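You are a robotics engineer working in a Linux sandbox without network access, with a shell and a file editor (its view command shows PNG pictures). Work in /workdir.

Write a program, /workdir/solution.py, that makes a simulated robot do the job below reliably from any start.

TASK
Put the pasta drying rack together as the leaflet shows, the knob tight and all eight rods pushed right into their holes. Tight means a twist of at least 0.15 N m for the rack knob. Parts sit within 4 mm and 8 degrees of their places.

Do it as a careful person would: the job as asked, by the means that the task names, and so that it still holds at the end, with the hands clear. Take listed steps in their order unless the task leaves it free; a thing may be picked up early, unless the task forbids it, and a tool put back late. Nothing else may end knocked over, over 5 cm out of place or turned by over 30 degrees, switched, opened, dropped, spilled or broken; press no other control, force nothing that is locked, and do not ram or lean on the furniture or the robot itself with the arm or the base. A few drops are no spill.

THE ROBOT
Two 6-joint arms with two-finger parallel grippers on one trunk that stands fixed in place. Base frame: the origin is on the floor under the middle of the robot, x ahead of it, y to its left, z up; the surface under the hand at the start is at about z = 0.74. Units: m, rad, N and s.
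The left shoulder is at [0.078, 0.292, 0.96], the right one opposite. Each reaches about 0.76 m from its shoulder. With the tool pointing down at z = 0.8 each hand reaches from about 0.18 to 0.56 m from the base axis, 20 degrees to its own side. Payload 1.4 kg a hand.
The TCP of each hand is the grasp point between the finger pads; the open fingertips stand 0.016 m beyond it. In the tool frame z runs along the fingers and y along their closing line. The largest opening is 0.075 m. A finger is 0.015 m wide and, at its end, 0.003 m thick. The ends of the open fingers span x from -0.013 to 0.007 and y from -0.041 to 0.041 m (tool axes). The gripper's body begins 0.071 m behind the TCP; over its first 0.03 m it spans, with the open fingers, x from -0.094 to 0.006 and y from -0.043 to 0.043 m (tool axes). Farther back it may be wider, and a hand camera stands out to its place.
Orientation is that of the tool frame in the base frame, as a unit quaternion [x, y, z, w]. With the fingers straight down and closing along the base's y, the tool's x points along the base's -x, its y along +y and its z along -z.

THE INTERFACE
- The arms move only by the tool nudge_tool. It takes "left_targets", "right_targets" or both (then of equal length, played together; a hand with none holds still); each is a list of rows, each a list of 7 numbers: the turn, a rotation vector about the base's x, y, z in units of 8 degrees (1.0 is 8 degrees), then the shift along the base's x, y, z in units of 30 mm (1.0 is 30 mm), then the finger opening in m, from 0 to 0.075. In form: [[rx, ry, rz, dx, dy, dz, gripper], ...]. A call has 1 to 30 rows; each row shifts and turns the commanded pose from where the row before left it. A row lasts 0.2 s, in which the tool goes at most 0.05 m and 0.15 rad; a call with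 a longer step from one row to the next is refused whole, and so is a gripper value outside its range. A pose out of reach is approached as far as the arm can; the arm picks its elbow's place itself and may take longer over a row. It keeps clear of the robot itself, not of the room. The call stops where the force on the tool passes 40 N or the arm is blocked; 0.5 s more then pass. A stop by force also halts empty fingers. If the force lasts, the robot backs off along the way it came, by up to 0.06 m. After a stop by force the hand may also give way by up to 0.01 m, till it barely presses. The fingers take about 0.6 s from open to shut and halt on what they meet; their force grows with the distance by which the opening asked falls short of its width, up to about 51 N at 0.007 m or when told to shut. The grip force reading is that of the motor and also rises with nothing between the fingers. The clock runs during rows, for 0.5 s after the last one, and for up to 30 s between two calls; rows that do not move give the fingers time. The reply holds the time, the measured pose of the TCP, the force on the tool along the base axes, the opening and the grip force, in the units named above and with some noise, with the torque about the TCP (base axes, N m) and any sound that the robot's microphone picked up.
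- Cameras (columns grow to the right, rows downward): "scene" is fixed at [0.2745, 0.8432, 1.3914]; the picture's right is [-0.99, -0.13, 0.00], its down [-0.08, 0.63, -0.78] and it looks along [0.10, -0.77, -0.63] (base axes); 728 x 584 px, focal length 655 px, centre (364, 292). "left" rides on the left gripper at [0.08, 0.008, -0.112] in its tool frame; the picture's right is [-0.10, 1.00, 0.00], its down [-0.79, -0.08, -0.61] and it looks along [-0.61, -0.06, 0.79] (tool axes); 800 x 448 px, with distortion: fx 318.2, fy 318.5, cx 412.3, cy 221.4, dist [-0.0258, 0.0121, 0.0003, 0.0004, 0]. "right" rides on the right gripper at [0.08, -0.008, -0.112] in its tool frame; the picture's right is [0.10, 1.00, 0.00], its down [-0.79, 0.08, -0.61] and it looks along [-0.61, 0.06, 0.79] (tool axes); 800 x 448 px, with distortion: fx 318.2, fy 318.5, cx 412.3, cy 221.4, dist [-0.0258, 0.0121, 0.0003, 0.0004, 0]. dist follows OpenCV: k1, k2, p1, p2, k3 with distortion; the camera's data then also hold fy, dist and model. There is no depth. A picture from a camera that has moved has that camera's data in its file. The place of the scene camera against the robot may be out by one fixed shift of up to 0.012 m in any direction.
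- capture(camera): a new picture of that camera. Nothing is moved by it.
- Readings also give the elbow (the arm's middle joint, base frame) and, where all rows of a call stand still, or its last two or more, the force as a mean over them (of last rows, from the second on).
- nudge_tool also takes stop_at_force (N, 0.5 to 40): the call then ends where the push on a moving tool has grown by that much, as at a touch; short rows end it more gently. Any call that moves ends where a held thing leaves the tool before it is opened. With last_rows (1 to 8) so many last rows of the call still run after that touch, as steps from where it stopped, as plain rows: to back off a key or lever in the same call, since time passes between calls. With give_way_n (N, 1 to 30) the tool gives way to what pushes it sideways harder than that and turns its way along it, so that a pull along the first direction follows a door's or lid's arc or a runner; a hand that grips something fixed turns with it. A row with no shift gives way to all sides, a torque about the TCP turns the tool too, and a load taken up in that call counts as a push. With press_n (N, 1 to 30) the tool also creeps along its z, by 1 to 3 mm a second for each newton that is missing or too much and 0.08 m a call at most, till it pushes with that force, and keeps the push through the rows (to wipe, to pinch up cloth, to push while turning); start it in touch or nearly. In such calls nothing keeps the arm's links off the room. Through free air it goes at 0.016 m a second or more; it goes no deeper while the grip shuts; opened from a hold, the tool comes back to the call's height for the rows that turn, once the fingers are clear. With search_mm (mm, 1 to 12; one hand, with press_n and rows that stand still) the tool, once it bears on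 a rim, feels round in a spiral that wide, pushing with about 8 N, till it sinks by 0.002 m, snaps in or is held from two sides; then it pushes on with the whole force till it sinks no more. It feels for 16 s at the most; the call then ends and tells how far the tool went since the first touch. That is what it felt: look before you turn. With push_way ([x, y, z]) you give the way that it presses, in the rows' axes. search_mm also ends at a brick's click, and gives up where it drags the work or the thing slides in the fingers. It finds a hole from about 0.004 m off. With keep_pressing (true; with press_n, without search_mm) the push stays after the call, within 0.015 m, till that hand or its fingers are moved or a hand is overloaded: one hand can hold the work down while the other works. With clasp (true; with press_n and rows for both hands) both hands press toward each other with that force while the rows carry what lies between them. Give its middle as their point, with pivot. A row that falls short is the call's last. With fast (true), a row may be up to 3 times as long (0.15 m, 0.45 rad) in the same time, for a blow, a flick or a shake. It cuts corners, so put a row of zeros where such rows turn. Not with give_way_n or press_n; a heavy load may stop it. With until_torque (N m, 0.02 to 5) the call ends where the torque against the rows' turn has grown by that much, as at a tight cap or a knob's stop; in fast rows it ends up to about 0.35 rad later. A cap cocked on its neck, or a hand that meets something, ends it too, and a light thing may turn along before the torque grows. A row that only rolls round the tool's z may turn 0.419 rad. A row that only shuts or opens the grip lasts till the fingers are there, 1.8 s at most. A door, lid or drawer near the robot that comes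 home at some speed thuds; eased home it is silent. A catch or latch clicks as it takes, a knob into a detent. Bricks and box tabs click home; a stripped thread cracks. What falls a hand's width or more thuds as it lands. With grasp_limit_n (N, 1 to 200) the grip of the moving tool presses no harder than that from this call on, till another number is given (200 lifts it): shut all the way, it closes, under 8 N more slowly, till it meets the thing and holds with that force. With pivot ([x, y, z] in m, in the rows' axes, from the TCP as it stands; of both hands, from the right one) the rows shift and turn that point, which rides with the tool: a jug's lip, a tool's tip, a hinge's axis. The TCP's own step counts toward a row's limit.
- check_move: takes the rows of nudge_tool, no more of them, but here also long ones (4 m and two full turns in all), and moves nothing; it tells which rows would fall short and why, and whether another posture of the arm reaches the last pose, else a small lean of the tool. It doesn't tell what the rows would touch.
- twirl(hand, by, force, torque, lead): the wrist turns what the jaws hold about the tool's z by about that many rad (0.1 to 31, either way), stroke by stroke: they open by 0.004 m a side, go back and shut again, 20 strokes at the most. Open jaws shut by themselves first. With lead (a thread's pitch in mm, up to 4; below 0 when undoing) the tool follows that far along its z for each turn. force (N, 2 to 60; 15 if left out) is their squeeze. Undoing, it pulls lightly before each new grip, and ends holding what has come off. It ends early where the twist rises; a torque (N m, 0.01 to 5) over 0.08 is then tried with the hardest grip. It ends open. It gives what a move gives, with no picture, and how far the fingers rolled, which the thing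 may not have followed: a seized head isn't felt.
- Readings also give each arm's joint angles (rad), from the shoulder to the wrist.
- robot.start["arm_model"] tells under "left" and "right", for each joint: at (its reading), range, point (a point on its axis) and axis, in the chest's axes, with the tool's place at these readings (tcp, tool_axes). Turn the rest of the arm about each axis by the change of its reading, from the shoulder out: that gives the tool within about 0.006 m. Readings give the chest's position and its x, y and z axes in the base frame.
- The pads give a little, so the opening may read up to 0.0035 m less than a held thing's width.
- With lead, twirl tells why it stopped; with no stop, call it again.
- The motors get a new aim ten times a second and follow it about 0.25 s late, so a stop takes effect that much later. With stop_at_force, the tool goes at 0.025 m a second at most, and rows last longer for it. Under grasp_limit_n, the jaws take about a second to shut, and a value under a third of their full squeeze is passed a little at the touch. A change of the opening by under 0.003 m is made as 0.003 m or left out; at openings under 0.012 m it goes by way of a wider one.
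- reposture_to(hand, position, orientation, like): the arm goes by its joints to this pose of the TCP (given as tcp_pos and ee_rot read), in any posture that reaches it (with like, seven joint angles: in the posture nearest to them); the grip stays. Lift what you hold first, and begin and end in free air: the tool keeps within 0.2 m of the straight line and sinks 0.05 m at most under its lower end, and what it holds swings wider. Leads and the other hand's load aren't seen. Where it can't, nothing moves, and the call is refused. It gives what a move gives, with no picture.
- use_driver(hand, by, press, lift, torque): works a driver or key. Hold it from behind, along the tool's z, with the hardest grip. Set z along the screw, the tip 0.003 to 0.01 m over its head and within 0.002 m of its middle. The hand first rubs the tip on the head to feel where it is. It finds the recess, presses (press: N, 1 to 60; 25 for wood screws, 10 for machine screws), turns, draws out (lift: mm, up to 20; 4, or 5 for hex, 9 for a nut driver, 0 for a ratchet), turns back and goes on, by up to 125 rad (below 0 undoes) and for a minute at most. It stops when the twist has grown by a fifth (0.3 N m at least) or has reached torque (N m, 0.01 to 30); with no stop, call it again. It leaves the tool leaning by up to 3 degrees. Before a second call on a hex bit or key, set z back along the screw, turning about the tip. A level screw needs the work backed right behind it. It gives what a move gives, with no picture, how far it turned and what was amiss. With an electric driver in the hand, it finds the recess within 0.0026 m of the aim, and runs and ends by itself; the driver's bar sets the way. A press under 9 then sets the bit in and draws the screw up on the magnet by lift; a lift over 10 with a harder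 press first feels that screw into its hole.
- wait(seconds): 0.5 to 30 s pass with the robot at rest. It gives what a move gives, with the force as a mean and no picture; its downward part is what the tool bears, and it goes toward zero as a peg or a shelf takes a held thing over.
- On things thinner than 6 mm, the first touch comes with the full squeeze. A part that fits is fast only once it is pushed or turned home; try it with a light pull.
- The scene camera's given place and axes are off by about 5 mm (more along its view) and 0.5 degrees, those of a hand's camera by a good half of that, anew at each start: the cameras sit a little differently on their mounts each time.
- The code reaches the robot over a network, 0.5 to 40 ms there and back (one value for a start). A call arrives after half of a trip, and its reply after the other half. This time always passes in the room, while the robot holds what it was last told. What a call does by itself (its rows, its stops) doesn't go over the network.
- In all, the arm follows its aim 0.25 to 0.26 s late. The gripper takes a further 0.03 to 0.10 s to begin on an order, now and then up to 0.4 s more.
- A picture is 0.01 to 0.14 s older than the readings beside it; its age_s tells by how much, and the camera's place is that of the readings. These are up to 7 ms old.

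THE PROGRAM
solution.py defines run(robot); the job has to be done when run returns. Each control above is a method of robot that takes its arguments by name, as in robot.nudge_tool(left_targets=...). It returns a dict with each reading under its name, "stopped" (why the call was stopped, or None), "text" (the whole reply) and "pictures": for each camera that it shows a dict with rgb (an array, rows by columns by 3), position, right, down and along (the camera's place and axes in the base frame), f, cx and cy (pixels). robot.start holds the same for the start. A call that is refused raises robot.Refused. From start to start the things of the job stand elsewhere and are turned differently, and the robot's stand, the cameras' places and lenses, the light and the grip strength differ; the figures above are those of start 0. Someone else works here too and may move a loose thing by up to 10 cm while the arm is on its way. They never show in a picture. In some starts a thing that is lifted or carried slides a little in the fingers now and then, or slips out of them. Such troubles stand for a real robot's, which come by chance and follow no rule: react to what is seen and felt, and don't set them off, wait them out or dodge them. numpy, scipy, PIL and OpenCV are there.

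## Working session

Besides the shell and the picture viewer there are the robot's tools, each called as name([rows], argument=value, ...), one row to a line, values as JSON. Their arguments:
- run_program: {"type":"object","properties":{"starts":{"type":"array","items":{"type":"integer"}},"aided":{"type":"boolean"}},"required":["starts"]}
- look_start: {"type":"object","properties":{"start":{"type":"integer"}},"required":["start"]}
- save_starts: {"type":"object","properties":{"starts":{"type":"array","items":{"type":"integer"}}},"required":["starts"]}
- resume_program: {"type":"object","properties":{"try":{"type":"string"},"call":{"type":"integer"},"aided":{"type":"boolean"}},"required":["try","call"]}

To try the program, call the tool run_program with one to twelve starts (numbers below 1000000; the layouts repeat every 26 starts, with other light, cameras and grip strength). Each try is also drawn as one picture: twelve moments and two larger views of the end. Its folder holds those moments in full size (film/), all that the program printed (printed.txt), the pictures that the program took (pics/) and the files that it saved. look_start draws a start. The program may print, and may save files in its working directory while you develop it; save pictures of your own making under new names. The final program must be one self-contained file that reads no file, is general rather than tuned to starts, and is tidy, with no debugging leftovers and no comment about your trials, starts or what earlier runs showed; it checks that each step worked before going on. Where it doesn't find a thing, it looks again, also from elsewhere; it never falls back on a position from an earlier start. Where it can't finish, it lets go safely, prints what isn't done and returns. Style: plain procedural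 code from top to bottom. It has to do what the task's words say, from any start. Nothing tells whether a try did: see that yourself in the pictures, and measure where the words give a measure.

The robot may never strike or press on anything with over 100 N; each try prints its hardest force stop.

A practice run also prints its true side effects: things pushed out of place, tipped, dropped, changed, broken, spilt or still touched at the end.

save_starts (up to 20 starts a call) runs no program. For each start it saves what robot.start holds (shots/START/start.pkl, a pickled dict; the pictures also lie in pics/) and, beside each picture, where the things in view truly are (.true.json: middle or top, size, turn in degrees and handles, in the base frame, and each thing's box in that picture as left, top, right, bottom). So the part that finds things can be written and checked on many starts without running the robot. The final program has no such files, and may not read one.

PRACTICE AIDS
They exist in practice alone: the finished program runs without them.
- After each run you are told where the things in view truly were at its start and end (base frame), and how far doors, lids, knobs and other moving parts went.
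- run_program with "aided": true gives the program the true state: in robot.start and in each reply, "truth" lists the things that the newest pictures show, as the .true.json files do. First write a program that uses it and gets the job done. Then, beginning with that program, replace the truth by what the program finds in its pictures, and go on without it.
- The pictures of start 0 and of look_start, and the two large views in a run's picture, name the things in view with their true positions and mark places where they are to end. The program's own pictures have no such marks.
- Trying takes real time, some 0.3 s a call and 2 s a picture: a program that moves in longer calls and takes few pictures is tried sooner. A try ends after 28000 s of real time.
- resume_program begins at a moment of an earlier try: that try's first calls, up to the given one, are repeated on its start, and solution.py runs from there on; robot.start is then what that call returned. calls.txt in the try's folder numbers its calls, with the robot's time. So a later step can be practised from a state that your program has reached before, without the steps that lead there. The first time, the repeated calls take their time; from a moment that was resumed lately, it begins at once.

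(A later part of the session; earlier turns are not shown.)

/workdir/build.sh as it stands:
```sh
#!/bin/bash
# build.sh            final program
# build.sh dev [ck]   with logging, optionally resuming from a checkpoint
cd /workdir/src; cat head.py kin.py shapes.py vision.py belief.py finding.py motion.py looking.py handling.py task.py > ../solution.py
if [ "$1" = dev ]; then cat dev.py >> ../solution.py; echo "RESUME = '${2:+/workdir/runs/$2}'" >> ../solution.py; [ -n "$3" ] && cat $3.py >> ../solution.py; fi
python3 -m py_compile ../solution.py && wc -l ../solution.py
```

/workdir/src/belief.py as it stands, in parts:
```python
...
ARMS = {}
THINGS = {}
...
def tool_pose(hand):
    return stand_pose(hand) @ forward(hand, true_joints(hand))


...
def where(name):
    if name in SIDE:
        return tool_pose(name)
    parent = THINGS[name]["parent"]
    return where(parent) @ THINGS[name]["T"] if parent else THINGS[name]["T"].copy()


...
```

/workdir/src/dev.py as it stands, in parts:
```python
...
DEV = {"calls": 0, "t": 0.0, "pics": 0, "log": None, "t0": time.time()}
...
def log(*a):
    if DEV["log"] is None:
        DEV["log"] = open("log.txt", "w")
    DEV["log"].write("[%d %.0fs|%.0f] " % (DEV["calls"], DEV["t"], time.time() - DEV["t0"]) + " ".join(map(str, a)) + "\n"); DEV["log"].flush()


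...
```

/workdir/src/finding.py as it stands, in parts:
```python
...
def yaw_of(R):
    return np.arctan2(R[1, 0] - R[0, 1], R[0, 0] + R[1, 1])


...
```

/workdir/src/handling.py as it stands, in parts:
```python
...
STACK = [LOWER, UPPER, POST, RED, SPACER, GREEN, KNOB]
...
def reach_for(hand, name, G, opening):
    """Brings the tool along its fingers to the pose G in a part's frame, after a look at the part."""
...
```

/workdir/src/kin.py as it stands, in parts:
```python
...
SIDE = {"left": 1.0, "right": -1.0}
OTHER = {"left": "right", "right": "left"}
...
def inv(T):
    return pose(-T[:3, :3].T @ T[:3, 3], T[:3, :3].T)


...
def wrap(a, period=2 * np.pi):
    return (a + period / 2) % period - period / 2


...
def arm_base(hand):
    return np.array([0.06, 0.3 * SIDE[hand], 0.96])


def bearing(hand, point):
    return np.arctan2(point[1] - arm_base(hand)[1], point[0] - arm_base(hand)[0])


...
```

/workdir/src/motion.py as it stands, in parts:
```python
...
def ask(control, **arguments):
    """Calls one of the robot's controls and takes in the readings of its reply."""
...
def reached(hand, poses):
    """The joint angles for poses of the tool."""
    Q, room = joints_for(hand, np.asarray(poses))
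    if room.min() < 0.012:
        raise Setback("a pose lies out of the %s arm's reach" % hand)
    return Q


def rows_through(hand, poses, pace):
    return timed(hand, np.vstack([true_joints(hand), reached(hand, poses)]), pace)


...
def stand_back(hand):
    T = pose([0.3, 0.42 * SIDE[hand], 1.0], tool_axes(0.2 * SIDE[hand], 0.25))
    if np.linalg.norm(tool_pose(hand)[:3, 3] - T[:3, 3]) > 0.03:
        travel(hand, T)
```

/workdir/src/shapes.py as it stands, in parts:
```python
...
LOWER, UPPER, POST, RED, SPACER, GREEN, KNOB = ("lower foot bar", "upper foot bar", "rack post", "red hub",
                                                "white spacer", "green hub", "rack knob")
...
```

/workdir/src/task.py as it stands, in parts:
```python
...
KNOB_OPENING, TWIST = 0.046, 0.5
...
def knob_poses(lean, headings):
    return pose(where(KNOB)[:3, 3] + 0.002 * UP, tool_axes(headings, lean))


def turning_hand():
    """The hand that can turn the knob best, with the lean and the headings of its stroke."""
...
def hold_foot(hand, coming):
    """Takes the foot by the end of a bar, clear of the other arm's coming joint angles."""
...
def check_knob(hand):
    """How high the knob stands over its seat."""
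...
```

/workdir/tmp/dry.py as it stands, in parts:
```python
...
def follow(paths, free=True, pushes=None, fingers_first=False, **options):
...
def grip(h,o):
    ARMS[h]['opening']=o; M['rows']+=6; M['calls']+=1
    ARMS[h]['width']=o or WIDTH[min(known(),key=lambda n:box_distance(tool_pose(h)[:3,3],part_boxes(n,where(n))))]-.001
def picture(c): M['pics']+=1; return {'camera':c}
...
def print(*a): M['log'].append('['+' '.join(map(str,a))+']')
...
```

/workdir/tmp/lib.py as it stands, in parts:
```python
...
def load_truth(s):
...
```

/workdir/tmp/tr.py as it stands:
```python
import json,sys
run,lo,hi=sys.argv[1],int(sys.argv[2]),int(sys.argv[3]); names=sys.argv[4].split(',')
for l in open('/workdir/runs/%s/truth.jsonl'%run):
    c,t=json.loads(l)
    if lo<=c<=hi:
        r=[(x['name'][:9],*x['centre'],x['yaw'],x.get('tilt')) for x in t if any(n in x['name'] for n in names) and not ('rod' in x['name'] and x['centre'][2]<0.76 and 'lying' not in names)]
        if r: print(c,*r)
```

```bash
cd /workdir; ls runs/041_start0 runs/; cat runs/041_start0/printed.txt | tail -20; python3 tmp/tr.py 041_start0 316 470 knob,green | cut -c1-200; python3 tmp/tr.py 042_start3 290 470 knob,green | cut -c1-200; grep -n "move\|STOP" runs/042_start3/log.txt | sed -n '/\[35[0-9] /,/\[39[0-9] /p' | cut -c1-200
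```

```text
runs/:
003_start0
004_start0
005_start0
006_start0
007_start0
008_start0
009_start0
010_start0
011_start0
012_start0
013_start0
014_start0
015_start0
016_start0
017_start0
018_start0
019_start0
020_start0
021_start0
022_start0
023_start0
024_start0
025_start0
026_start0
027_start0
028_start0
029_start0
030_start0
031_start0
032_start0
033_start0
034_start15
034_start7
035_start0
035_start1
035_start2
035_start3
036_start3
037_start3
038_start3
039_start0
040_start0
041_start0
042_start3

runs/041_start0:
calls.txt
ck
film
film.png
log.txt
ov
pics
printed.txt
solution.py
truth.jsonl
[511] Setback: a rod is not in its hole
[534] Setback: a rod is not in its hole
[555] Setback: a rod is not in its hole
316 ('green hub', 0.397, -0.01, 0.988, 89.0, 0) ('rack knob', 0.397, -0.01, 1.022, -80.0, 0)
319 ('green hub', 0.397, -0.01, 0.988, 89.0, 0) ('rack knob', 0.397, -0.01, 1.022, -80.0, 0)
324 ('green hub', 0.397, -0.01, 0.988, 89.0, 0) ('rack knob', 0.397, -0.011, 1.022, -80.0, 0)
342 ('green hub', 0.398, -0.011, 0.988, 88.0, 0) ('rack knob', 0.398, -0.012, 1.02, 120.0, 0)
358 ('green hub', 0.399, -0.012, 0.988, 88.0, 0) ('rack knob', 0.399, -0.012, 1.019, -41.0, 0)
374 ('green hub', 0.399, -0.012, 0.988, 88.0, 0) ('rack knob', 0.399, -0.013, 1.018, 157.0, 0)
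390 ('green hub', 0.399, -0.013, 0.988, 88.0, 0) ('rack knob', 0.399, -0.013, 1.016, -5.0, 0)
397 ('green hub', 0.398, -0.014, 0.988, 88.0, 0) ('rack knob', 0.398, -0.014, 1.016, -119.0, 0)
400 ('green hub', 0.398, -0.014, 0.988, 88.0, 0) ('rack knob', 0.399, -0.014, 1.016, -119.0, 0)
401 ('green hub', 0.398, -0.014, 0.988, 88.0, 0) ('rack knob', 0.399, -0.014, 1.016, -119.0, 0)
404 ('green hub', 0.398, -0.014, 0.988, 88.0, 0) ('rack knob', 0.399, -0.014, 1.016, -119.0, 0)
411 ('green hub', 0.398, -0.01, 0.988, 42.0, 0) ('rack knob', 0.397, -0.011, 1.016, -165.0, 0)
412 ('green hub', 0.398, -0.01, 0.988, 42.0, 0) ('rack knob', 0.397, -0.011, 1.016, -165.0, 0)
415 ('green hub', 0.398, -0.01, 0.988, 42.0, 0) ('rack knob', 0.397, -0.011, 1.016, -165.0, 0)
420 ('green hub', 0.398, -0.01, 0.988, 42.0, 0) ('rack knob', 0.397, -0.011, 1.016, -165.0, 0)
421 ('green hub', 0.398, -0.01, 0.988, 42.0, 0) ('rack knob', 0.397, -0.011, 1.016, -165.0, 0)
424 ('green hub', 0.398, -0.01, 0.988, 42.0, 0) ('rack knob', 0.397, -0.011, 1.016, -165.0, 0)
429 ('green hub', 0.398, -0.01, 0.988, 42.0, 0) ('rack knob', 0.397, -0.011, 1.016, -165.0, 0)
453 ('green hub', 0.398, -0.01, 0.988, 43.0, 0) ('rack knob', 0.397, -0.011, 1.016, -163.0, 0)
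454 ('green hub', 0.398, -0.01, 0.988, 43.0, 0) ('rack knob', 0.397, -0.011, 1.016, -163.0, 0)
455 ('green hub', 0.398, -0.01, 0.988, 43.0, 0) ('rack knob', 0.397, -0.011, 1.016, -163.0, 0)
458 ('green hub', 0.398, -0.01, 0.988, 43.0, 0) ('rack knob', 0.397, -0.011, 1.016, -163.0, 0)
467 ('green hub', 0.397, -0.01, 0.988, -48.0, 0) ('rack knob', 0.397, -0.009, 1.016, 105.0, 0)
468 ('green hub', 0.397, -0.01, 0.988, -48.0, 0) ('rack knob', 0.397, -0.009, 1.016, 105.0, 0)
292 ('green hub', 0.446, -0.003, 0.988, 179.0, 0) ('rack knob', 0.446, -0.003, 1.022, 8.0, 0)
299 ('green hub', 0.446, -0.003, 0.988, 179.0, 0) ('rack knob', 0.446, -0.003, 1.022, 8.0, 0)
317 ('green hub', 0.446, -0.004, 0.988, 178.0, 0) ('rack knob', 0.446, -0.004, 1.02, -151.0, 0)
333 ('green hub', 0.447, -0.004, 0.988, 178.0, 0) ('rack knob', 0.447, -0.004, 1.019, 49.0, 0)
349 ('green hub', 0.447, -0.004, 0.988, 178.0, 0) ('rack knob', 0.447, -0.004, 1.018, -113.0, 0)
365 ('green hub', 0.447, -0.004, 0.988, 178.0, 0) ('rack knob', 0.447, -0.004, 1.016, 85.0, 0)
372 ('green hub', 0.446, -0.005, 0.988, 179.0, 0) ('rack knob', 0.446, -0.005, 1.016, -31.0, 0)
375 ('green hub', 0.446, -0.005, 0.988, 179.0, 0) ('rack knob', 0.446, -0.005, 1.016, -31.0, 0)
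376 ('green hub', 0.446, -0.005, 0.988, 179.0, 0) ('rack knob', 0.446, -0.005, 1.016, -31.0, 0)
379 ('green hub', 0.446, -0.005, 0.988, 179.0, 0) ('rack knob', 0.446, -0.005, 1.016, -31.0, 0)
387 ('green hub', 0.444, -0.003, 0.988, 132.0, 0) ('rack knob', 0.444, -0.003, 1.016, -78.0, 0)
388 ('green hub', 0.444, -0.003, 0.988, 132.0, 0) ('rack knob', 0.444, -0.003, 1.016, -78.0, 0)
391 ('green hub', 0.444, -0.003, 0.988, 132.0, 0) ('rack knob', 0.444, -0.003, 1.016, -78.0, 0)
396 ('green hub', 0.444, -0.003, 0.988, 132.0, 0) ('rack knob', 0.444, -0.003, 1.016, -78.0, 0)
397 ('green hub', 0.444, -0.003, 0.988, 132.0, 0) ('rack knob', 0.444, -0.003, 1.016, -78.0, 0)
400 ('green hub', 0.444, -0.003, 0.988, 132.0, 0) ('rack knob', 0.444, -0.003, 1.016, -78.0, 0)
407 ('green hub', 0.444, -0.003, 0.988, 132.0, 0) ('rack knob', 0.444, -0.003, 1.016, -78.0, 0)
408 ('green hub', 0.444, -0.003, 0.988, 132.0, 0) ('rack knob', 0.444, -0.003, 1.016, -78.0, 0)
410 ('green hub', 0.444, -0.003, 0.988, 132.0, 0) ('rack knob', 0.444, -0.003, 1.016, -78.0, 0)
412 ('green hub', 0.444, -0.003, 0.988, 132.0, 0) ('rack knob', 0.444, -0.003, 1.016, -78.0, 0)
414 ('green hub', 0.444, -0.003, 0.988, 132.0, 0) ('rack knob', 0.444, -0.003, 1.016, -78.0, 0)
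415 ('green hub', 0.444, -0.003, 0.988, 132.0, 0) ('rack knob', 0.444, -0.003, 1.016, -78.0, 0)
418 ('green hub', 0.444, -0.003, 0.988, 132.0, 0) ('rack knob', 0.444, -0.003, 1.016, -78.0, 0)
419 ('green hub', 0.444, -0.003, 0.988, 132.0, 0) ('rack knob', 0.444, -0.003, 1.016, -78.0, 0)
429 ('green hub', 0.444, -0.003, 0.988, 133.0, 0) ('rack knob', 0.444, -0.003, 1.016, -77.0, 0)
430 ('green hub', 0.444, -0.003, 0.988, 133.0, 0) ('rack knob', 0.444, -0.003, 1.016, -77.0, 0)
431 ('green hub', 0.444, -0.003, 0.988, 133.0, 0) ('rack knob', 0.444, -0.003, 1.016, -77.0, 0)
434 ('green hub', 0.444, -0.003, 0.988, 133.0, 0) ('rack knob', 0.444, -0.003, 1.016, -77.0, 0)
441 ('green hub', 0.443, -0.001, 0.988, 71.0, 0) ('rack knob', 0.444, -0.001, 1.016, -168.0, 0)
442 ('green hub', 0.443, -0.001, 0.988, 71.0, 0) ('rack knob', 0.444, -0.001, 1.016, -168.0, 0)
443 ('green hub', 0.443, -0.001, 0.988, 71.0, 0) ('rack knob', 0.444, -0.001, 1.016, -168.0, 0)
444 ('green hub', 0.443, -0.001, 0.988, 71.0, 0) ('rack knob', 0.444, -0.001, 1.016, -168.0, 0)
446 ('green hub', 0.443, -0.001, 0.988, 71.0, 0) ('rack knob', 0.444, -0.001, 1.016, -168.0, 0)
454 ('green hub', 0.442, 0.0, 0.988, 44.0, 0) ('rack knob', 0.442, 0.0, 1.016, 165.0, 0)
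455 ('green hub', 0.442, 0.0, 0.988, 44.0, 0) ('rack knob', 0.442, 0.0, 1.016, 165.0, 0)
458 ('green hub', 0.442, 0.0, 0.988, 44.0, 0) ('rack knob', 0.442, 0.0, 1.016, 165.0, 0)
463 ('green hub', 0.442, 0.0, 0.988, 44.0, 0) ('rack knob', 0.442, 0.0, 1.016, 165.0, 0)
464 ('green hub', 0.442, 0.0, 0.988, 44.0, 0) ('rack knob', 0.442, 0.0, 1.016, 165.0, 0)
467 ('green hub', 0.442, 0.0, 0.988, 44.0, 0) ('rack knob', 0.442, 0.0, 1.016, 165.0, 0)
62:[351 515s|435]   move right miss [ 2.1 -0.5  1.7] F[0.9, -1.5, 0.0] M0.05 w29.9 | 
64:[354 524s|464]   move right miss [ 2.2 -0.7 -0.3] F[-3.3, -7.8, -0.5] M0.07 w29.7 | 
66:[357 535s|492]   move right miss [ 1.6 -1.  -0.7] F[-2.9, -6.0, -1.7] M0.04 w29.9 | 
68:[360 544s|520]   move right miss [ 2.4 -1.   0.6] F[-2.0, -3.8, 0.4] M0.06 w29.9 | 
70:[363 554s|542]   move right miss [ 1.8 -1.  -0.2] F[-2.9, -5.6, -2.7] M0.07 w29.9 | 
74:[367 565s|565]   move right miss [1.6 0.3 1.5] F[-1.2, -4.4, -0.2] M0.32 w29.9 | 
76:[370 574s|576] STOPPED nudge_tool stopped in row 5 (right hand): the torque grew by the amount asked; the commanded pose is now the measured one
78:[370 574s|576]   move right miss [-2.5  2.3 -0.9] F[-1.6, -1.1, -0.4] M0.09 w29.4 | 
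89:[384 593s|599]   move right miss [-2.5  0.7  0.2] F[-1.9, -3.1, 0.0] M0.13 w30.1 | 
109:[409 628s|640]   move left miss [ 2.9  1.6 -0.7] F[-2.4, 2.4, -0.7] M-0.01 w8.5 | r8 [ -0.5  -3.9 -26.7]
111:[411 630s|645]   move right miss [-1.   0.2 -0.5] F[0.1, -0.2, -1.8] M0.00 w8.5 | r8 [  0.1  -3.3 -25.9] r4 [ -1.1  -0.7 -24.9]
113:[413 632s|649]   move left miss [-1.1  1.1  0.8] F[-2.0, 1.9, -0.7] M-0.03 w8.5 right miss [ 1.4  0.  -0.1] F[-2.2, -1.5, 0.0] M0.04 w8.5 | r8 [ 0.9  1.  -6. ] r4 [-0.2  1.2 -4.9]
117:[416 634s|654]   move left miss [ 0.8 -0.6  0.4] F[0.9, 0.3, 0.4] M-0.03 w8.5 right miss [-0.3  0.2 -0. ] F[-2.2, -2.6, -1.2] M0.01 w8.5 | r8 [ 0.4 -0.7 -3.5] r4 [-0.   0.1 -3.1]
118:[417 635s|655]   move left miss [-0.2 -0.2 -0.4] F[-2.1, 0.9, -0.9] M-0.06 w8.5 | r8 [-0.2  0.2 -3.6] r4 [-0.   0.1 -3.1]
122:[420 638s|662]   move left miss [-0.9  1.8  1. ] F[-2.9, 2.1, -0.7] M-0.03 w8.5 right miss [ 0.7  0.3 -0.1] F[-4.4, -2.3, -1.7] M0.02 w8.5 | r8 [0.9 0.6 2.2] r4 [-0.3  0.4  4.3]
123:[421 639s|665]   move left miss [-0.2  1.6  2.4] F[-4.3, 2.6, -1.1] M-0.09 w8.5 right miss [ 0.5 -0.9  0.2] F[-2.3, -1.8, -0.8] M0.03 w8.5 | r8 [ 2.4 -0.2  8.4] r4 [-0.2  0.4  9.1]
124:[422 640s|667]   move left miss [ 0.2 -0.1  1.8] F[-0.2, 2.9, 1.4] M0.02 w8.5 right miss [ 0.4  1.3 -1.2] F[-0.2, -1.5, -1.3] M-0.01 w8.5 | r8 [2.  0.  9.5] r4 [-0.7  0.4 11.4]
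125:[423 641s|670]   move left miss [0.3 0.8 0.3] F[-0.3, 4.2, 1.4] M-0.04 w8.5 right miss [ 0.1 -0.5 -0.8] F[-1.4, -4.5, -0.7] M0.00 w8.5 | r8 [ 0.5 -0.5  9.7] r4 [-0.7  0.5 12. ]
126:[424 642s|672]   move left miss [-1.9 -6.8 -1.3] F[-1.8, 5.5, -0.2] M0.03 w8.5 right miss [ 0.2  5.8 -1.3] F[-0.5, -5.1, -0.5] M-0.01 w8.5 | r8 [ 1.   2.7 17.8] r4 [ 0.3 -1.1 18.9]
127:[425 643s|675]   move left miss [ 0.6 -0.8 -0.7] F[-2.7, 9.9, 0.5] M-0.02 w8.5 right miss [ 2.1 -0.7 -0.6] F[-1.1, -9.4, 0.0] M0.05 w8.5 | r8 [ 1.  -1.4 19.6] r4 [ 0.2  3.1 19.3]
128:[426 644s|677]   move left miss [1.1 0.9 0.6] F[0.2, 3.7, 0.3] M0.00 w8.5 right miss [ 1.2 -1.5  0.5] F[0.8, -1.9, 0.6] M-0.04 w8.5 | r8 [ 1.3 -1.  19.7] r4 [ 1.   1.5 18.8]
139:[438 664s|715]   move right miss [ 0.7  1.4 -1.6] F[-1.0, -2.9, -1.4] M0.14 w29.9 | 
153:[451 678s|738]   move right miss [-1.8  1.9 -0.6] F[-2.4, -3.0, 0.5] M0.20 w30.1 | 
173:[476 713s|792]   move left miss [3.  2.5 0.1] F[2.6, 0.7, 0.9] M-0.01 w8.5 | r6 [  0.5  -3.5 -27.5]
175:[478 716s|798]   move right miss [ 0.6 -0.2  0.5] F[3.1, 0.5, 0.8] M0.03 w8.5 | r6 [  1.   -5.5 -27.5] r2 [  0.5   0.4 -25.1]
177:[480 718s|802]   move left miss [-1.2  0.6  0.3] F[-3.6, 1.7, -1.6] M-0.03 w8.5 right miss [-0.7 -0.8 -1. ] F[-2.1, -0.4, -0.9] M0.02 w8.5 | r6 [ 0.6  1.1 -5.6] r2 [-1.2 -1.  -5.8]
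181:[483 720s|808]   move left miss [-0.4 -0.1 -0.1] F[-3.1, 0.6, -0.7] M-0.02 w8.5 right miss [ 1.1 -0.1  0.5] F[-0.8, -1.3, -0.2] M0.03 w8.5 | r6 [-0.2  0.5 -4.4] r2 [ 0.5  1.2 -3.8]
182:[484 721s|809]   move left miss [-0.1  0.   0.1] F[-1.0, 0.5, -0.7] M-0.04 w8.5 right miss [-1.4 -0.8 -0.5] F[-2.7, -2.5, -1.2] M0.02 w8.5 | r6 [ 0.1  0.1 -4.3] r2 [-0.9 -1.5 -5.3]
185:[487 722s|813]   move right miss [ 0.1  0.5 -0.1] F[-1.9, -0.2, -0.1] M0.02 w8.5 | r6 [ 0.3  0.1 -4.2] r2 [ 0.2  0.  -4. ]
186:[488 724s|815]   move left miss [-1.2  1.9 -0.5] F[-2.3, 1.0, -0.3] M-0.02 w8.5 right miss [-0.1 -0.2 -0.3] F[-3.1, -1.8, -1.9] M0.03 w8.5 | r6 [-0.3  1.2  2.1] r2 [-0.1  0.5  3.8]
187:[489 725s|818]   move left miss [-1.9  3.5  0.8] F[-2.4, 1.9, 0.4] M-0.06 w8.5 right miss [ 0.3 -1.  -0.6] F[-3.6, -2.2, -1.4] M0.03 w8.5 | r6 [0.8 1.8 6.5] r2 [-0.8  1.1  9. ]
188:[490 726s|820]   move left miss [-1.2 -0.2  1.1] F[-0.6, 3.0, 1.7] M-0.01 w8.5 right miss [ 1.   1.9 -0.9] F[-2.2, -2.4, -2.7] M-0.02 w8.5 | r6 [1.  1.5 7.8] r2 [-0.9  0.8 11.9]
189:[491 727s|822]   move left miss [-1.5 -8.8  0.4] F[-2.2, 2.9, -0.4] M-0.05 w8.5 right miss [-1.4  6.4  0.4] F[-1.4, -3.4, -2.6] M-0.01 w8.5 | r6 [ 1.7  2.9 17.8] r2 [ 1.5 -2.3 19.3]
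190:[492 728s|825]   move left miss [-0.3  0.   0.9] F[-2.3, 7.7, 0.5] M-0.03 w8.5 right miss [1.  0.2 0.1] F[-3.5, -8.4, 0.6] M0.07 w8.5 | r6 [ 1.8 -0.4 18.8] r2 [ 0.4  1.3 20.6]
191:[493 730s|828]   move left miss [0.8 0.3 0.8] F[-3.6, 10.3, 0.5] M-0.05 w8.5 right miss [ 1.3 -1.2  0.1] F[-2.7, -9.5, 1.0] M0.06 w8.5 | r6 [ 1.3 -1.4 19.5] r2 [ 0.2  2.4 20.4]
192:[494 731s|831]   move left miss [0.7 1.  1. ] F[-2.5, 5.6, -0.2] M0.00 w8.5 right miss [ 0.6 -1.3  0.4] F[1.1, -3.0, -0.4] M-0.01 w8.5 | r6 [ 1.4 -0.9 19.5] r2 [ 0.6  1.2 20.1]
213:[513 777s|893]   move right miss [ 1.9 -0.7  1.3] F[0.2, 0.6, 0.7] M-0.04 w29.7 | r6 [ 0.5 -0.3 17.9]
215:[515 778s|897]   move right miss [-2.3  0.1 -0.5] F[-0.2, -0.4, 0.8] M0.03 w29.7 | r6 [ 0.4 -0.2 18.3]
216:[516 780s|900]   move right miss [ 0.2 -1.  -1.3] F[0.2, -0.1, 1.7] M0.03 w29.7 | r6 [ 0.3  0.1 18.4]
217:[517 780s|901]   move right miss [-0.5 -0.3 -2.7] F[2.6, 1.1, 0.8] M0.02 w29.7 | r6 [ 0.3  0.1 18.4]
218:[518 781s|903]   move right miss [-0.8  0.3 -1.8] F[-1.1, -1.4, -1.5] M-0.01 w29.7 | r6 [ 0.3  0.1 18.4]
220:[520 783s|908]   move left miss [ 0.5 -0.   0. ] F[0.1, 2.8, 2.1] M-0.04 w8.5 right miss [ 0.4 -0.4 -0. ] F[-3.0, -4.3, -0.6] M0.09 w8.5 | r6 [-0.1 -0.6 19.5] r2 [ 0.5  0.9 17.9]
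221:[521 784s|911]   move left miss [-0.2  0.6  0.1] F[0.6, 5.7, -0.3] M-0.05 w8.5 right miss [ 0.6 -0.8  0.4] F[-3.9, -6.9, -0.9] M0.10 w8.5 | r6 [-0.1 -0.3 19.8] r2 [ 0.2  0.8 18.1]
222:[522 786s|914]   move left miss [ 0.6  0.5 -0.4] F[-4.0, 9.4, -0.4] M-0.02 w8.5 right miss [ 0.7 -0.7 -0.2] F[-1.2, -7.4, 0.0] M0.01 w8.5 | r6 [-0.7 -0.8 20.3] r2 [-0.4  1.1 18.4]
223:[523 787s|917]   move left miss [ 0.3  0.5 -0.3] F[0.3, 8.9, 1.2] M-0.07 w8.5 right miss [ 1.1 -0.8 -0.2] F[1.8, -7.3, 1.9] M0.02 w8.5 | r6 [-0.7 -0.7 20.7] r2 [-0.2  1.8 18.7]
224:[524 788s|919]   move left miss [ 0.4  0.8 -0.2] F[2.4, 2.8, 0.7] M-0.04 w8.5 right miss [ 0.5 -1.2 -0.1] F[4.6, -0.3, 1.2] M-0.03 w8.5 | r6 [-0.4 -0.6 20.9] r2 [-0.1  1.  18.5]
```

```bash
cd /workdir; ls runs/042_start3/ck | grep -v _m | tr '\n' ' '; grep -n "STEP\|TURN_RACK\|PRINT" runs/042_start3/log.txt | cut -c1-100 | sed -n 1,40p
cat > src/x3.py <<'E'

def knob_truth():
    picture("scene")
    t = {x["name"]: x for x in DEV["truth"]}
    return [(n, t[n]["yaw"], t[n]["centre"]) for n in ("rack knob", "green hub") if n in t]


def work(robot):
    hand, lean, headings = turning_hand()
    stand_back(hand)
    hold_foot(OTHER[hand], reached(hand, knob_poses(lean, headings)))
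    reach_for(hand, KNOB, inv(where(KNOB)) @ knob_poses(lean, headings[0]), KNOB_OPENING)
    for stroke, limit in enumerate((0.55, 0.8, 2.0, 2.0)):
        grip(hand, 0.0)
        log("STROKE", stroke, knob_truth())
        for h in headings[1:]:
            follow({hand: list(rows_through(hand, knob_poses(lean, np.array([h])), 0.6))}, False)
            r = ask("wait", seconds=0.5)
            picture(hand)
            t = {x["name"]: x for x in DEV["truth"]}
            T = tool_pose(hand)
            log("TQ", round(np.degrees(np.arctan2(T[1, 2], T[0, 2])), 1), r[hand + "_moment"], r[OTHER[hand] + "_moment"], r[hand + "_wrist_force"], [(n, t[n]["yaw"], t[n]["centre"][2]) for n in ("rack knob", "green hub") if n in t])
            if r[hand + "_moment"][2] > limit:
                break
        ARMS[hand]["opening"] = KNOB_OPENING
        T = tool_pose(hand)
        back = headings[wrap(headings - np.arctan2(T[1, 2], T[0, 2])) > -0.02][::-1]
        follow({hand: rows_through(hand, knob_poses(lean, back if len(back) else headings[:1]), 1.0)}, fingers_first=True)
        check_knob(hand)
        if stroke < 2:
            ask("wait", seconds=30)
E
./build.sh dev 042_start3/ck/430.pkl x3
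```

```text
274.pkl 288.pkl 375.pkl 387.pkl 396.pkl 407.pkl 430.pkl 443.pkl 454.pkl 463.pkl 474.pkl 499.pkl 529.pkl 1:[274 0s|0] STEP
18:[288 346s|24] STEP
83:[375 578s|583] STEP
85:[376 578s|585] TURN_RACK 0.764709153256083
92:[387 595s|602] STEP
99:[396 609s|615] STEP
106:[407 623s|632] STEP
133:[430 647s|682] STEP
135:[431 647s|683] TURN_RACK 1.528494969265596
142:[441 666s|719] PRINT Setback: the rack has not turned as it should
147:[443 666s|722] STEP
149:[444 666s|724] TURN_RACK 0.4061462101948605
156:[454 681s|742] STEP
163:[463 695s|760] STEP
170:[474 708s|783] STEP
195:[497 733s|836] PRINT Setback: a rod is not in its hole
200:[499 733s|847] STEP
227:[527 790s|922] PRINT Setback: a rod is not in its hole
232:[529 790s|934] STEP
2696 ../solution.py
```

resume_program(try="042_start3", call=430, aided=true)

```text
start 3: the program crashed; ended at 788 s after 84 calls; force stops 0; side effects: pasta cross is still touched; pasta knob is still touched; picture: runs/043_start3/film.png
truly, at the start (base frame, m): lower foot bar middle [0.5, 0.038, 0.754], turned -6.0 degrees; upper foot bar middle [0.325, -0.072, 0.754], turned 82.0 degrees; rack post middle [0.536, 0.122, 0.753], turned -95.0 degrees; red hub middle [0.468, -0.213, 0.752], turned -93.0 degrees; white spacer middle [0.695, -0.236, 0.757], turned 167.0 degrees; green hub middle [0.613, -0.061, 0.752], turned -156.0 degrees; drying rod middle [0.39, 0.345, 0.759], turned -100.0 degrees; drying rod middle [0.431, 0.337, 0.759], turned -100.0 degrees; drying rod middle [0.473, 0.33, 0.759], turned -100.0 degrees; drying rod middle [0.515, 0.323, 0.759], turned -100.0 degrees; drying rod middle [0.434, -0.408, 0.759], turned -122.0 degrees; drying rod middle [0.47, -0.43, 0.759], turned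 -122.0 degrees; drying rod middle [0.506, -0.453, 0.759], turned -122.0 degrees; drying rod middle [0.542, -0.475, 0.759], turned -122.0 degrees; rack knob middle [0.538, -0.243, 0.756], turned -18.0 degrees; rod rest middle [0.452, 0.334, 0.75], turned -100.0 degrees
truly, at the end (base frame, m): lower foot bar middle [0.441, -0.008, 0.754], turned -95.0 degrees; upper foot bar middle [0.441, -0.008, 0.754], turned -5.0 degrees; rack post middle [0.438, -0.004, 0.877], turned 173.0 degrees; red hub middle [0.437, -0.002, 0.931], turned -98.0 degrees; white spacer middle [0.436, -0.001, 0.959], turned 172.0 degrees; green hub middle [0.435, 0.0, 0.988], turned 127.0 degrees; drying rod middle [0.449, 0.078, 0.924], turned 81.0 degrees; drying rod middle [0.43, 0.338, 0.759], turned -100.0 degrees; drying rod middle [0.471, 0.33, 0.759], turned -100.0 degrees; drying rod middle [0.513, 0.323, 0.759], turned -100.0 degrees; drying rod middle [0.423, -0.082, 0.929], turned -101.0 degrees; drying rod middle [0.468, -0.428, 0.759], turned -121.0 degrees; drying rod middle [0.505, -0.451, 0.759], turned -121.0 degrees; drying rod middle [0.541, -0.472, 0.759], turned -121.0 degrees; rack knob middle [0.434, 0.001, 1.016], turned -112.0 degrees; rod rest middle [0.451, 0.334, 0.75], turned -100.0 degrees
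Traceback (most recent call last):
  File "solution.py", line 2658, in run
    work(robot)
    ~~~~^^^^^^^
  File "solution.py", line 2682, in work
    follow({hand: list(rows_through(hand, knob_poses(lean, np.array([h])), 0.6))}, False)
    ~~~~~~^^^^^^^^^^^^^^^^^^^^^^^^^^^^^^^^^^^^^^^^^^^^^^^^^^^^^^^^^^^^^^^^^^^^^^^^^^^^^^^
  File "solution.py", line 2609, in follow
    reply = _follow(paths, free, pushes, fingers_first, **options)
  File "solution.py", line 1249, in follow
    raise Setback("a move was stopped: %s" % reply["stopped"])
<run_path>.Setback: a move was stopped: an arm fell short
```

```bash
cd /workdir; grep "TQ\|STROKE\|TEXT\|check_knob\|STOP" runs/043_start3/log.txt | cut -c1-260
```

```text
[443 667s|42] STROKE 0 [('rack knob', -75.0, [0.442, -0.001, 1.016]), ('green hub', 133.0, [0.442, -0.001, 0.988])]
[446 670s|51] TQ 83.2 [0.02, 0.06, 0.38] [-0.16, -0.12, -0.12] [3.6, -0.1, 1.1] [('rack knob', -78.0, 1.016), ('green hub', 130.0, 0.988)]
[449 672s|59] TQ 75.9 [0.03, -0.06, 0.33] [-0.09, -0.08, -0.1] [2.5, 0.2, 0.9] [('rack knob', -78.0, 1.016), ('green hub', 130.0, 0.988)]
[452 674s|68] TQ 68.8 [-0.01, 0.02, 0.48] [-0.15, -0.07, -0.22] [4.3, 0.8, 0.3] [('rack knob', -83.0, 1.016), ('green hub', 129.0, 0.988)]
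[455 677s|77] TQ 61.8 [-0.04, -0.01, 0.62] [-0.19, -0.09, -0.33] [4.4, 0.9, 0.4] [('rack knob', -89.0, 1.016), ('green hub', 129.0, 0.988)]
[457 679s|84]   check_knob 0.1
[460 712s|158] STROKE 1 [('rack knob', -86.0, [0.443, -0.003, 1.016]), ('green hub', 132.0, [0.442, -0.003, 0.988])]
[463 714s|167] TQ 84.1 [-0.05, 0.03, 0.61] [-0.23, -0.06, -0.32] [3.5, 0.0, 1.5] [('rack knob', -91.0, 1.016), ('green hub', 129.0, 0.988)]
[466 716s|175] TQ 76.6 [-0.03, -0.02, 0.71] [-0.28, -0.06, -0.33] [4.3, 0.1, 0.3] [('rack knob', -96.0, 1.016), ('green hub', 128.0, 0.988)]
[469 719s|182] TQ 69.5 [-0.05, 0.03, 0.8] [-0.26, -0.02, -0.44] [1.9, -1.7, -0.6] [('rack knob', -100.0, 1.016), ('green hub', 128.0, 0.988)]
[472 722s|191] TQ 62.6 [-0.03, 0.06, 0.91] [-0.35, -0.05, -0.52] [4.0, -0.2, 2.3] [('rack knob', -106.0, 1.016), ('green hub', 127.0, 0.988)]
[474 724s|197]   check_knob 0.0
[477 756s|270] STROKE 2 [('rack knob', -102.0, [0.442, -0.004, 1.016]), ('green hub', 131.0, [0.442, -0.004, 0.988])]
[480 759s|279] TQ 84.4 [0.01, 0.09, 0.69] [-0.25, -0.06, -0.41] [2.6, 0.1, 1.0] [('rack knob', -106.0, 1.016), ('green hub', 128.0, 0.988)]
[483 761s|287] TQ 75.9 [0.01, 0.03, 0.42] [-0.1, -0.06, -0.3] [2.5, 1.2, 2.3] [('rack knob', -106.0, 1.016), ('green hub', 128.0, 0.988)]
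[486 764s|295] TQ 69.6 [-0.06, 0.01, 0.72] [-0.15, -0.02, -0.49] [3.3, -0.5, 0.0] [('rack knob', -107.0, 1.016), ('green hub', 128.0, 0.988)]
[489 766s|303] TQ 62.6 [-0.02, 0.07, 0.81] [-0.26, -0.02, -0.56] [3.8, 0.3, 0.5] [('rack knob', -109.0, 1.016), ('green hub', 127.0, 0.988)]
[492 769s|313] TQ 53.9 [0.0, -0.04, 0.44] [-0.16, 0.01, -0.43] [3.1, 0.4, 1.2] [('rack knob', -109.0, 1.016), ('green hub', 127.0, 0.988)]
[495 771s|321] TQ 46.7 [-0.04, -0.01, 0.45] [-0.05, 0.03, -0.41] [3.2, 2.0, 1.4] [('rack knob', -109.0, 1.016), ('green hub', 127.0, 0.988)]
[498 774s|330] TQ 40.1 [0.0, 0.04, 0.76] [-0.21, -0.05, -0.49] [2.8, -0.2, 0.5] [('rack knob', -110.0, 1.016), ('green hub', 127.0, 0.988)]
[501 776s|340] TQ 33.1 [0.03, -0.02, 0.75] [-0.24, -0.02, -0.54] [2.4, -0.9, 0.4] [('rack knob', -110.0, 1.016), ('green hub', 127.0, 0.988)]
[504 779s|349] TQ 24.6 [0.0, 0.01, 0.55] [-0.13, -0.02, -0.44] [1.1, -1.3, 0.1] [('rack knob', -110.0, 1.016), ('green hub', 127.0, 0.988)]
[507 781s|358] TQ 17.2 [0.0, 0.0, 0.57] [-0.12, -0.01, -0.46] [-0.2, -2.8, 1.2] [('rack knob', -111.0, 1.016), ('green hub', 127.0, 0.988)]
[510 784s|367] TQ 10.4 [0.06, 0.08, 0.85] [-0.28, -0.04, -0.62] [-0.2, -3.1, 0.8] [('rack knob', -112.0, 1.016), ('green hub', 126.0, 0.988)]
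[513 786s|376] TQ 7.8 [0.11, 0.07, 0.9] [-0.3, -0.02, -0.6] [0.0, -4.2, -0.4] [('rack knob', -112.0, 1.016), ('green hub', 127.0, 0.988)]
[514 788s|380] TEXT nudge_tool right hand out of reach, approached as far as the arm can: row 4 (row 4: the arm would meet the other arm; short by 0.002 m and 0.07 rad)
```

```bash
cd /workdir; cat tmp/dry.py; cat > tmp/far.py <<'E'
exec(open('/workdir/tmp/lib.py').read())
import glob
for s in range(26):
    try: st,TR=load_truth(s)
    except Exception as e: print(s,'err',e); continue
    out=[]
    for n in STACK:
        if n not in THINGS: out.append(n+'?'); continue
        T=where(n); h=min(SIDE,key=lambda h:np.linalg.norm((T[:3,3]-arm_base(h))[:2])); d=np.linalg.norm((T[:3,3]-arm_base(h))[:2])
        if d>0.62 or (n in(LOWER,UPPER) and d>0.56): out.append('%s %s d=%.3f rel yaw %.0f xy %s'%(n,h,d,np.degrees(wrap(yaw_of(T[:3,:3])-bearing(h,T[:3,3]),np.pi if n in (LOWER,UPPER) else np.pi/2)),T[:2,3]))
    print(s,' | '.join(out))
E
python3 tmp/far.py
```

```text
import sys
exec(open('/workdir/tmp/topview.py').read())
exec(compile(open('/workdir/src/task.py').read(),'task','exec'))
SHORT = {LOWER: "LO", UPPER: "UP", POST: "PO", RED: "RE", SPACER: "SP", GREEN: "GR", KNOB: "KN", **{r: "r%d" % (i + 1) for i, r in enumerate(RODS)}}
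M={}
def follow(paths, free=True, pushes=None, fingers_first=False, **options):
    for h,Q in paths.items():
        ARMS[h]['q']=readings_for(h,np.asarray(Q)[-1])
        if ARMS[h]['opening']>0: ARMS[h]['width']=ARMS[h]['opening']
    M['rows']+=max(len(Q) for Q in paths.values())+2.5; M['calls']+=1
    stop=None
    if 'until_torque' in options:
        M['strokes']+=1; THINGS[KNOB]['T']=SEAT[KNOB][1].copy(); stop='torque' if M['strokes']>1 else None
    if pushes and all(np.linalg.norm(p)>5 for p in pushes.values()):
        for h in paths:
            r=carried(h)[0]; ARMS[h]['q']=readings_for(h,reached(h,tool_for(r,nearest_turn(r,hole_pose(WORLD['pair'][h],.019)))))
    return {'stopped':stop,'left_moment':[0,0,.4*bool(stop)],'right_moment':[0,0,.4*bool(stop)]}
def play(aims,**o):
    for h in aims: ARMS[h]['width']=ARMS[h]['opening']
def pull_on(h): return np.zeros(6)
def grip(h,o):
    ARMS[h]['opening']=o; M['rows']+=6; M['calls']+=1
    ARMS[h]['width']=o or WIDTH[min(known(),key=lambda n:box_distance(tool_pose(h)[:3,3],part_boxes(n,where(n))))]-.001
def picture(c): M['pics']+=1; return {'camera':c}
def compare(pic,names,others=3): return [1.0]*len(names)
def take_stock(pic): pass
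def search_missing(*a): pass
def survey(): pass
def seen_from(hand,q,names,point): return [1]*len(names)
def traced(f,fmt):
    def g(*a,**k):
        r=f(*a,**k); M['log'].append(fmt(r,*a)); return r
    return g
_draw=draw_in
def draw_in(name,hand,G,way,pinch):
    T=where(name); R=(T@G)[:3,:3]; _draw(name,hand,G,way,pinch)
    c=(T@G@pose([0,0,.015]))[:3,3]*[1,1,0]; d=T[:3,3]*[1,1,0]-c
    for i in range(20):
        c2=c+way/20; a=0
        if not pinch and np.linalg.norm(d)>.005: a=np.cross(d,-way/20)[2]/(d@d+(.07 if name in(LOWER,UPPER) else .022)**2)
        T=swung(shifted(T,way/20),c2,a); d=rz(a)@d; c=c2
    enter(name,T); M['log'].append('DRAW(%s,%s,%s,lean%.0f,tilt%.0f,%.0f)'%(SHORT[name],hand[0],'pinch' if pinch else 'press',np.degrees(np.arccos(-R[2,2])),np.degrees(np.arcsin(R[2,1])),1e3*np.linalg.norm(way)))
_pick=pick
def pick(name,job):
    c=plan_transfer(name,job); _pick(name,job); M['log'].append('%s%s%.1f'%(SHORT[name],c[1][0],c[0]))
set_down=traced(set_down,lambda r,n,T:'>')
turn_rack=traced(turn_rack,lambda r,a:'turn%.0f'%np.degrees(a))
push_pair=traced(push_pair,lambda r:'=')
tighten=traced(tighten,lambda r:'T')
_lay=lay_lower_bar
def lay_lower_bar(): _lay(); M['im']=top(M['title'])
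_print=print
def print(*a): M['log'].append('['+' '.join(map(str,a))+']')
class Refused(Exception): pass
def dry(s,seed):
    load_layout(s,seed); WORLD['robot'].Refused=Refused
    M.update(rows=0,calls=0,pics=0,strokes=0,log=[],title=str(s),im=None); t0=time.time()
    work(WORLD['robot'])
    _print(s,seed,'site',WORLD['site'][:2,3],'%.0fs sim%.0f calls%d pics%d'%(time.time()-t0,M['rows']*.2,M['calls'],M['pics']),' '.join(M['log']).replace('[The rack is together, its knob tight and its eight rods home.]','OK'),flush=True)
    return M['im'] if M['im'] is not None else top(str(s))
if __name__=='__main__':
    seed=None if sys.argv[1]=='n' else int(sys.argv[1])
    ims=[dry(int(s),seed) for s in sys.argv[2:]]
    sheet(ims,4,'dry%s.png'%sys.argv[2],.5)
0 
1 
2 
3 white spacer right d=0.638 rel yaw -19 xy [ 0.695 -0.236]
4 white spacer right d=0.635 rel yaw 39 xy [ 0.692 -0.365] | green hub left d=0.632 rel yaw -42 xy [0.616 0.   ]
5 green hub right d=0.692 rel yaw 0 xy [ 0.752 -0.314]
6 green hub left d=0.640 rel yaw -9 xy [0.653 0.059]
7 lower foot bar left d=0.582 rel yaw 30 xy [0.572 0.023] | green hub right d=0.694 rel yaw -37 xy [ 0.753 -0.257]
8 lower foot bar left d=0.600 rel yaw 41 xy [0.594 0.026]
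9 white spacer right d=0.687 rel yaw -41 xy [ 0.703 -0.057]
10 rack knob right d=0.639 rel yaw -19 xy [ 0.639 -0.029]
11 
12 upper foot bar right d=0.614 rel yaw 43 xy [ 0.599 -0.006]
13 lower foot bar left d=0.572 rel yaw -81 xy [0.579 0.06 ] | white spacer left d=0.684 rel yaw -39 xy [0.719 0.118] | green hub right d=0.664 rel yaw -10 xy [ 0.699 -0.118] | rack knob left d=0.684 rel yaw 17 xy [0.692 0.039]
14 lower foot bar right d=0.581 rel yaw 14 xy [ 0.572 -0.025]
15 lower foot bar left d=0.569 rel yaw -72 xy [0.605 0.135] | white spacer left d=0.645 rel yaw -33 xy [0.691 0.167] | rack knob right d=0.689 rel yaw -43 xy [ 0.723 -0.114]
16 lower foot bar left d=0.592 rel yaw -52 xy [0.593 0.043]
17 
18 rack knob right d=0.622 rel yaw -28 xy [ 0.639 -0.073]
19 white spacer right d=0.727 rel yaw 8 xy [ 0.786 -0.263] | green hub right d=0.685 rel yaw 16 xy [ 0.738 -0.4  ] | rack knob right d=0.621 rel yaw 18 xy [ 0.656 -0.127]
20 lower foot bar right d=0.669 rel yaw 87 xy [ 0.665 -0.015] | rack knob right d=0.636 rel yaw -28 xy [ 0.691 -0.218]
21 lower foot bar left d=0.575 rel yaw -60 xy [0.559 0.014] | white spacer left d=0.638 rel yaw 3 xy [0.66  0.084] | green hub right d=0.676 rel yaw 27 xy [ 0.7   -0.081] | rack knob right d=0.626 rel yaw 16 xy [ 0.674 -0.178]
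22 
23 
24 red hub right d=0.641 rel yaw -16 xy [ 0.694 -0.395] | green hub right d=0.634 rel yaw -2 xy [ 0.647 -0.06 ]
25 
```

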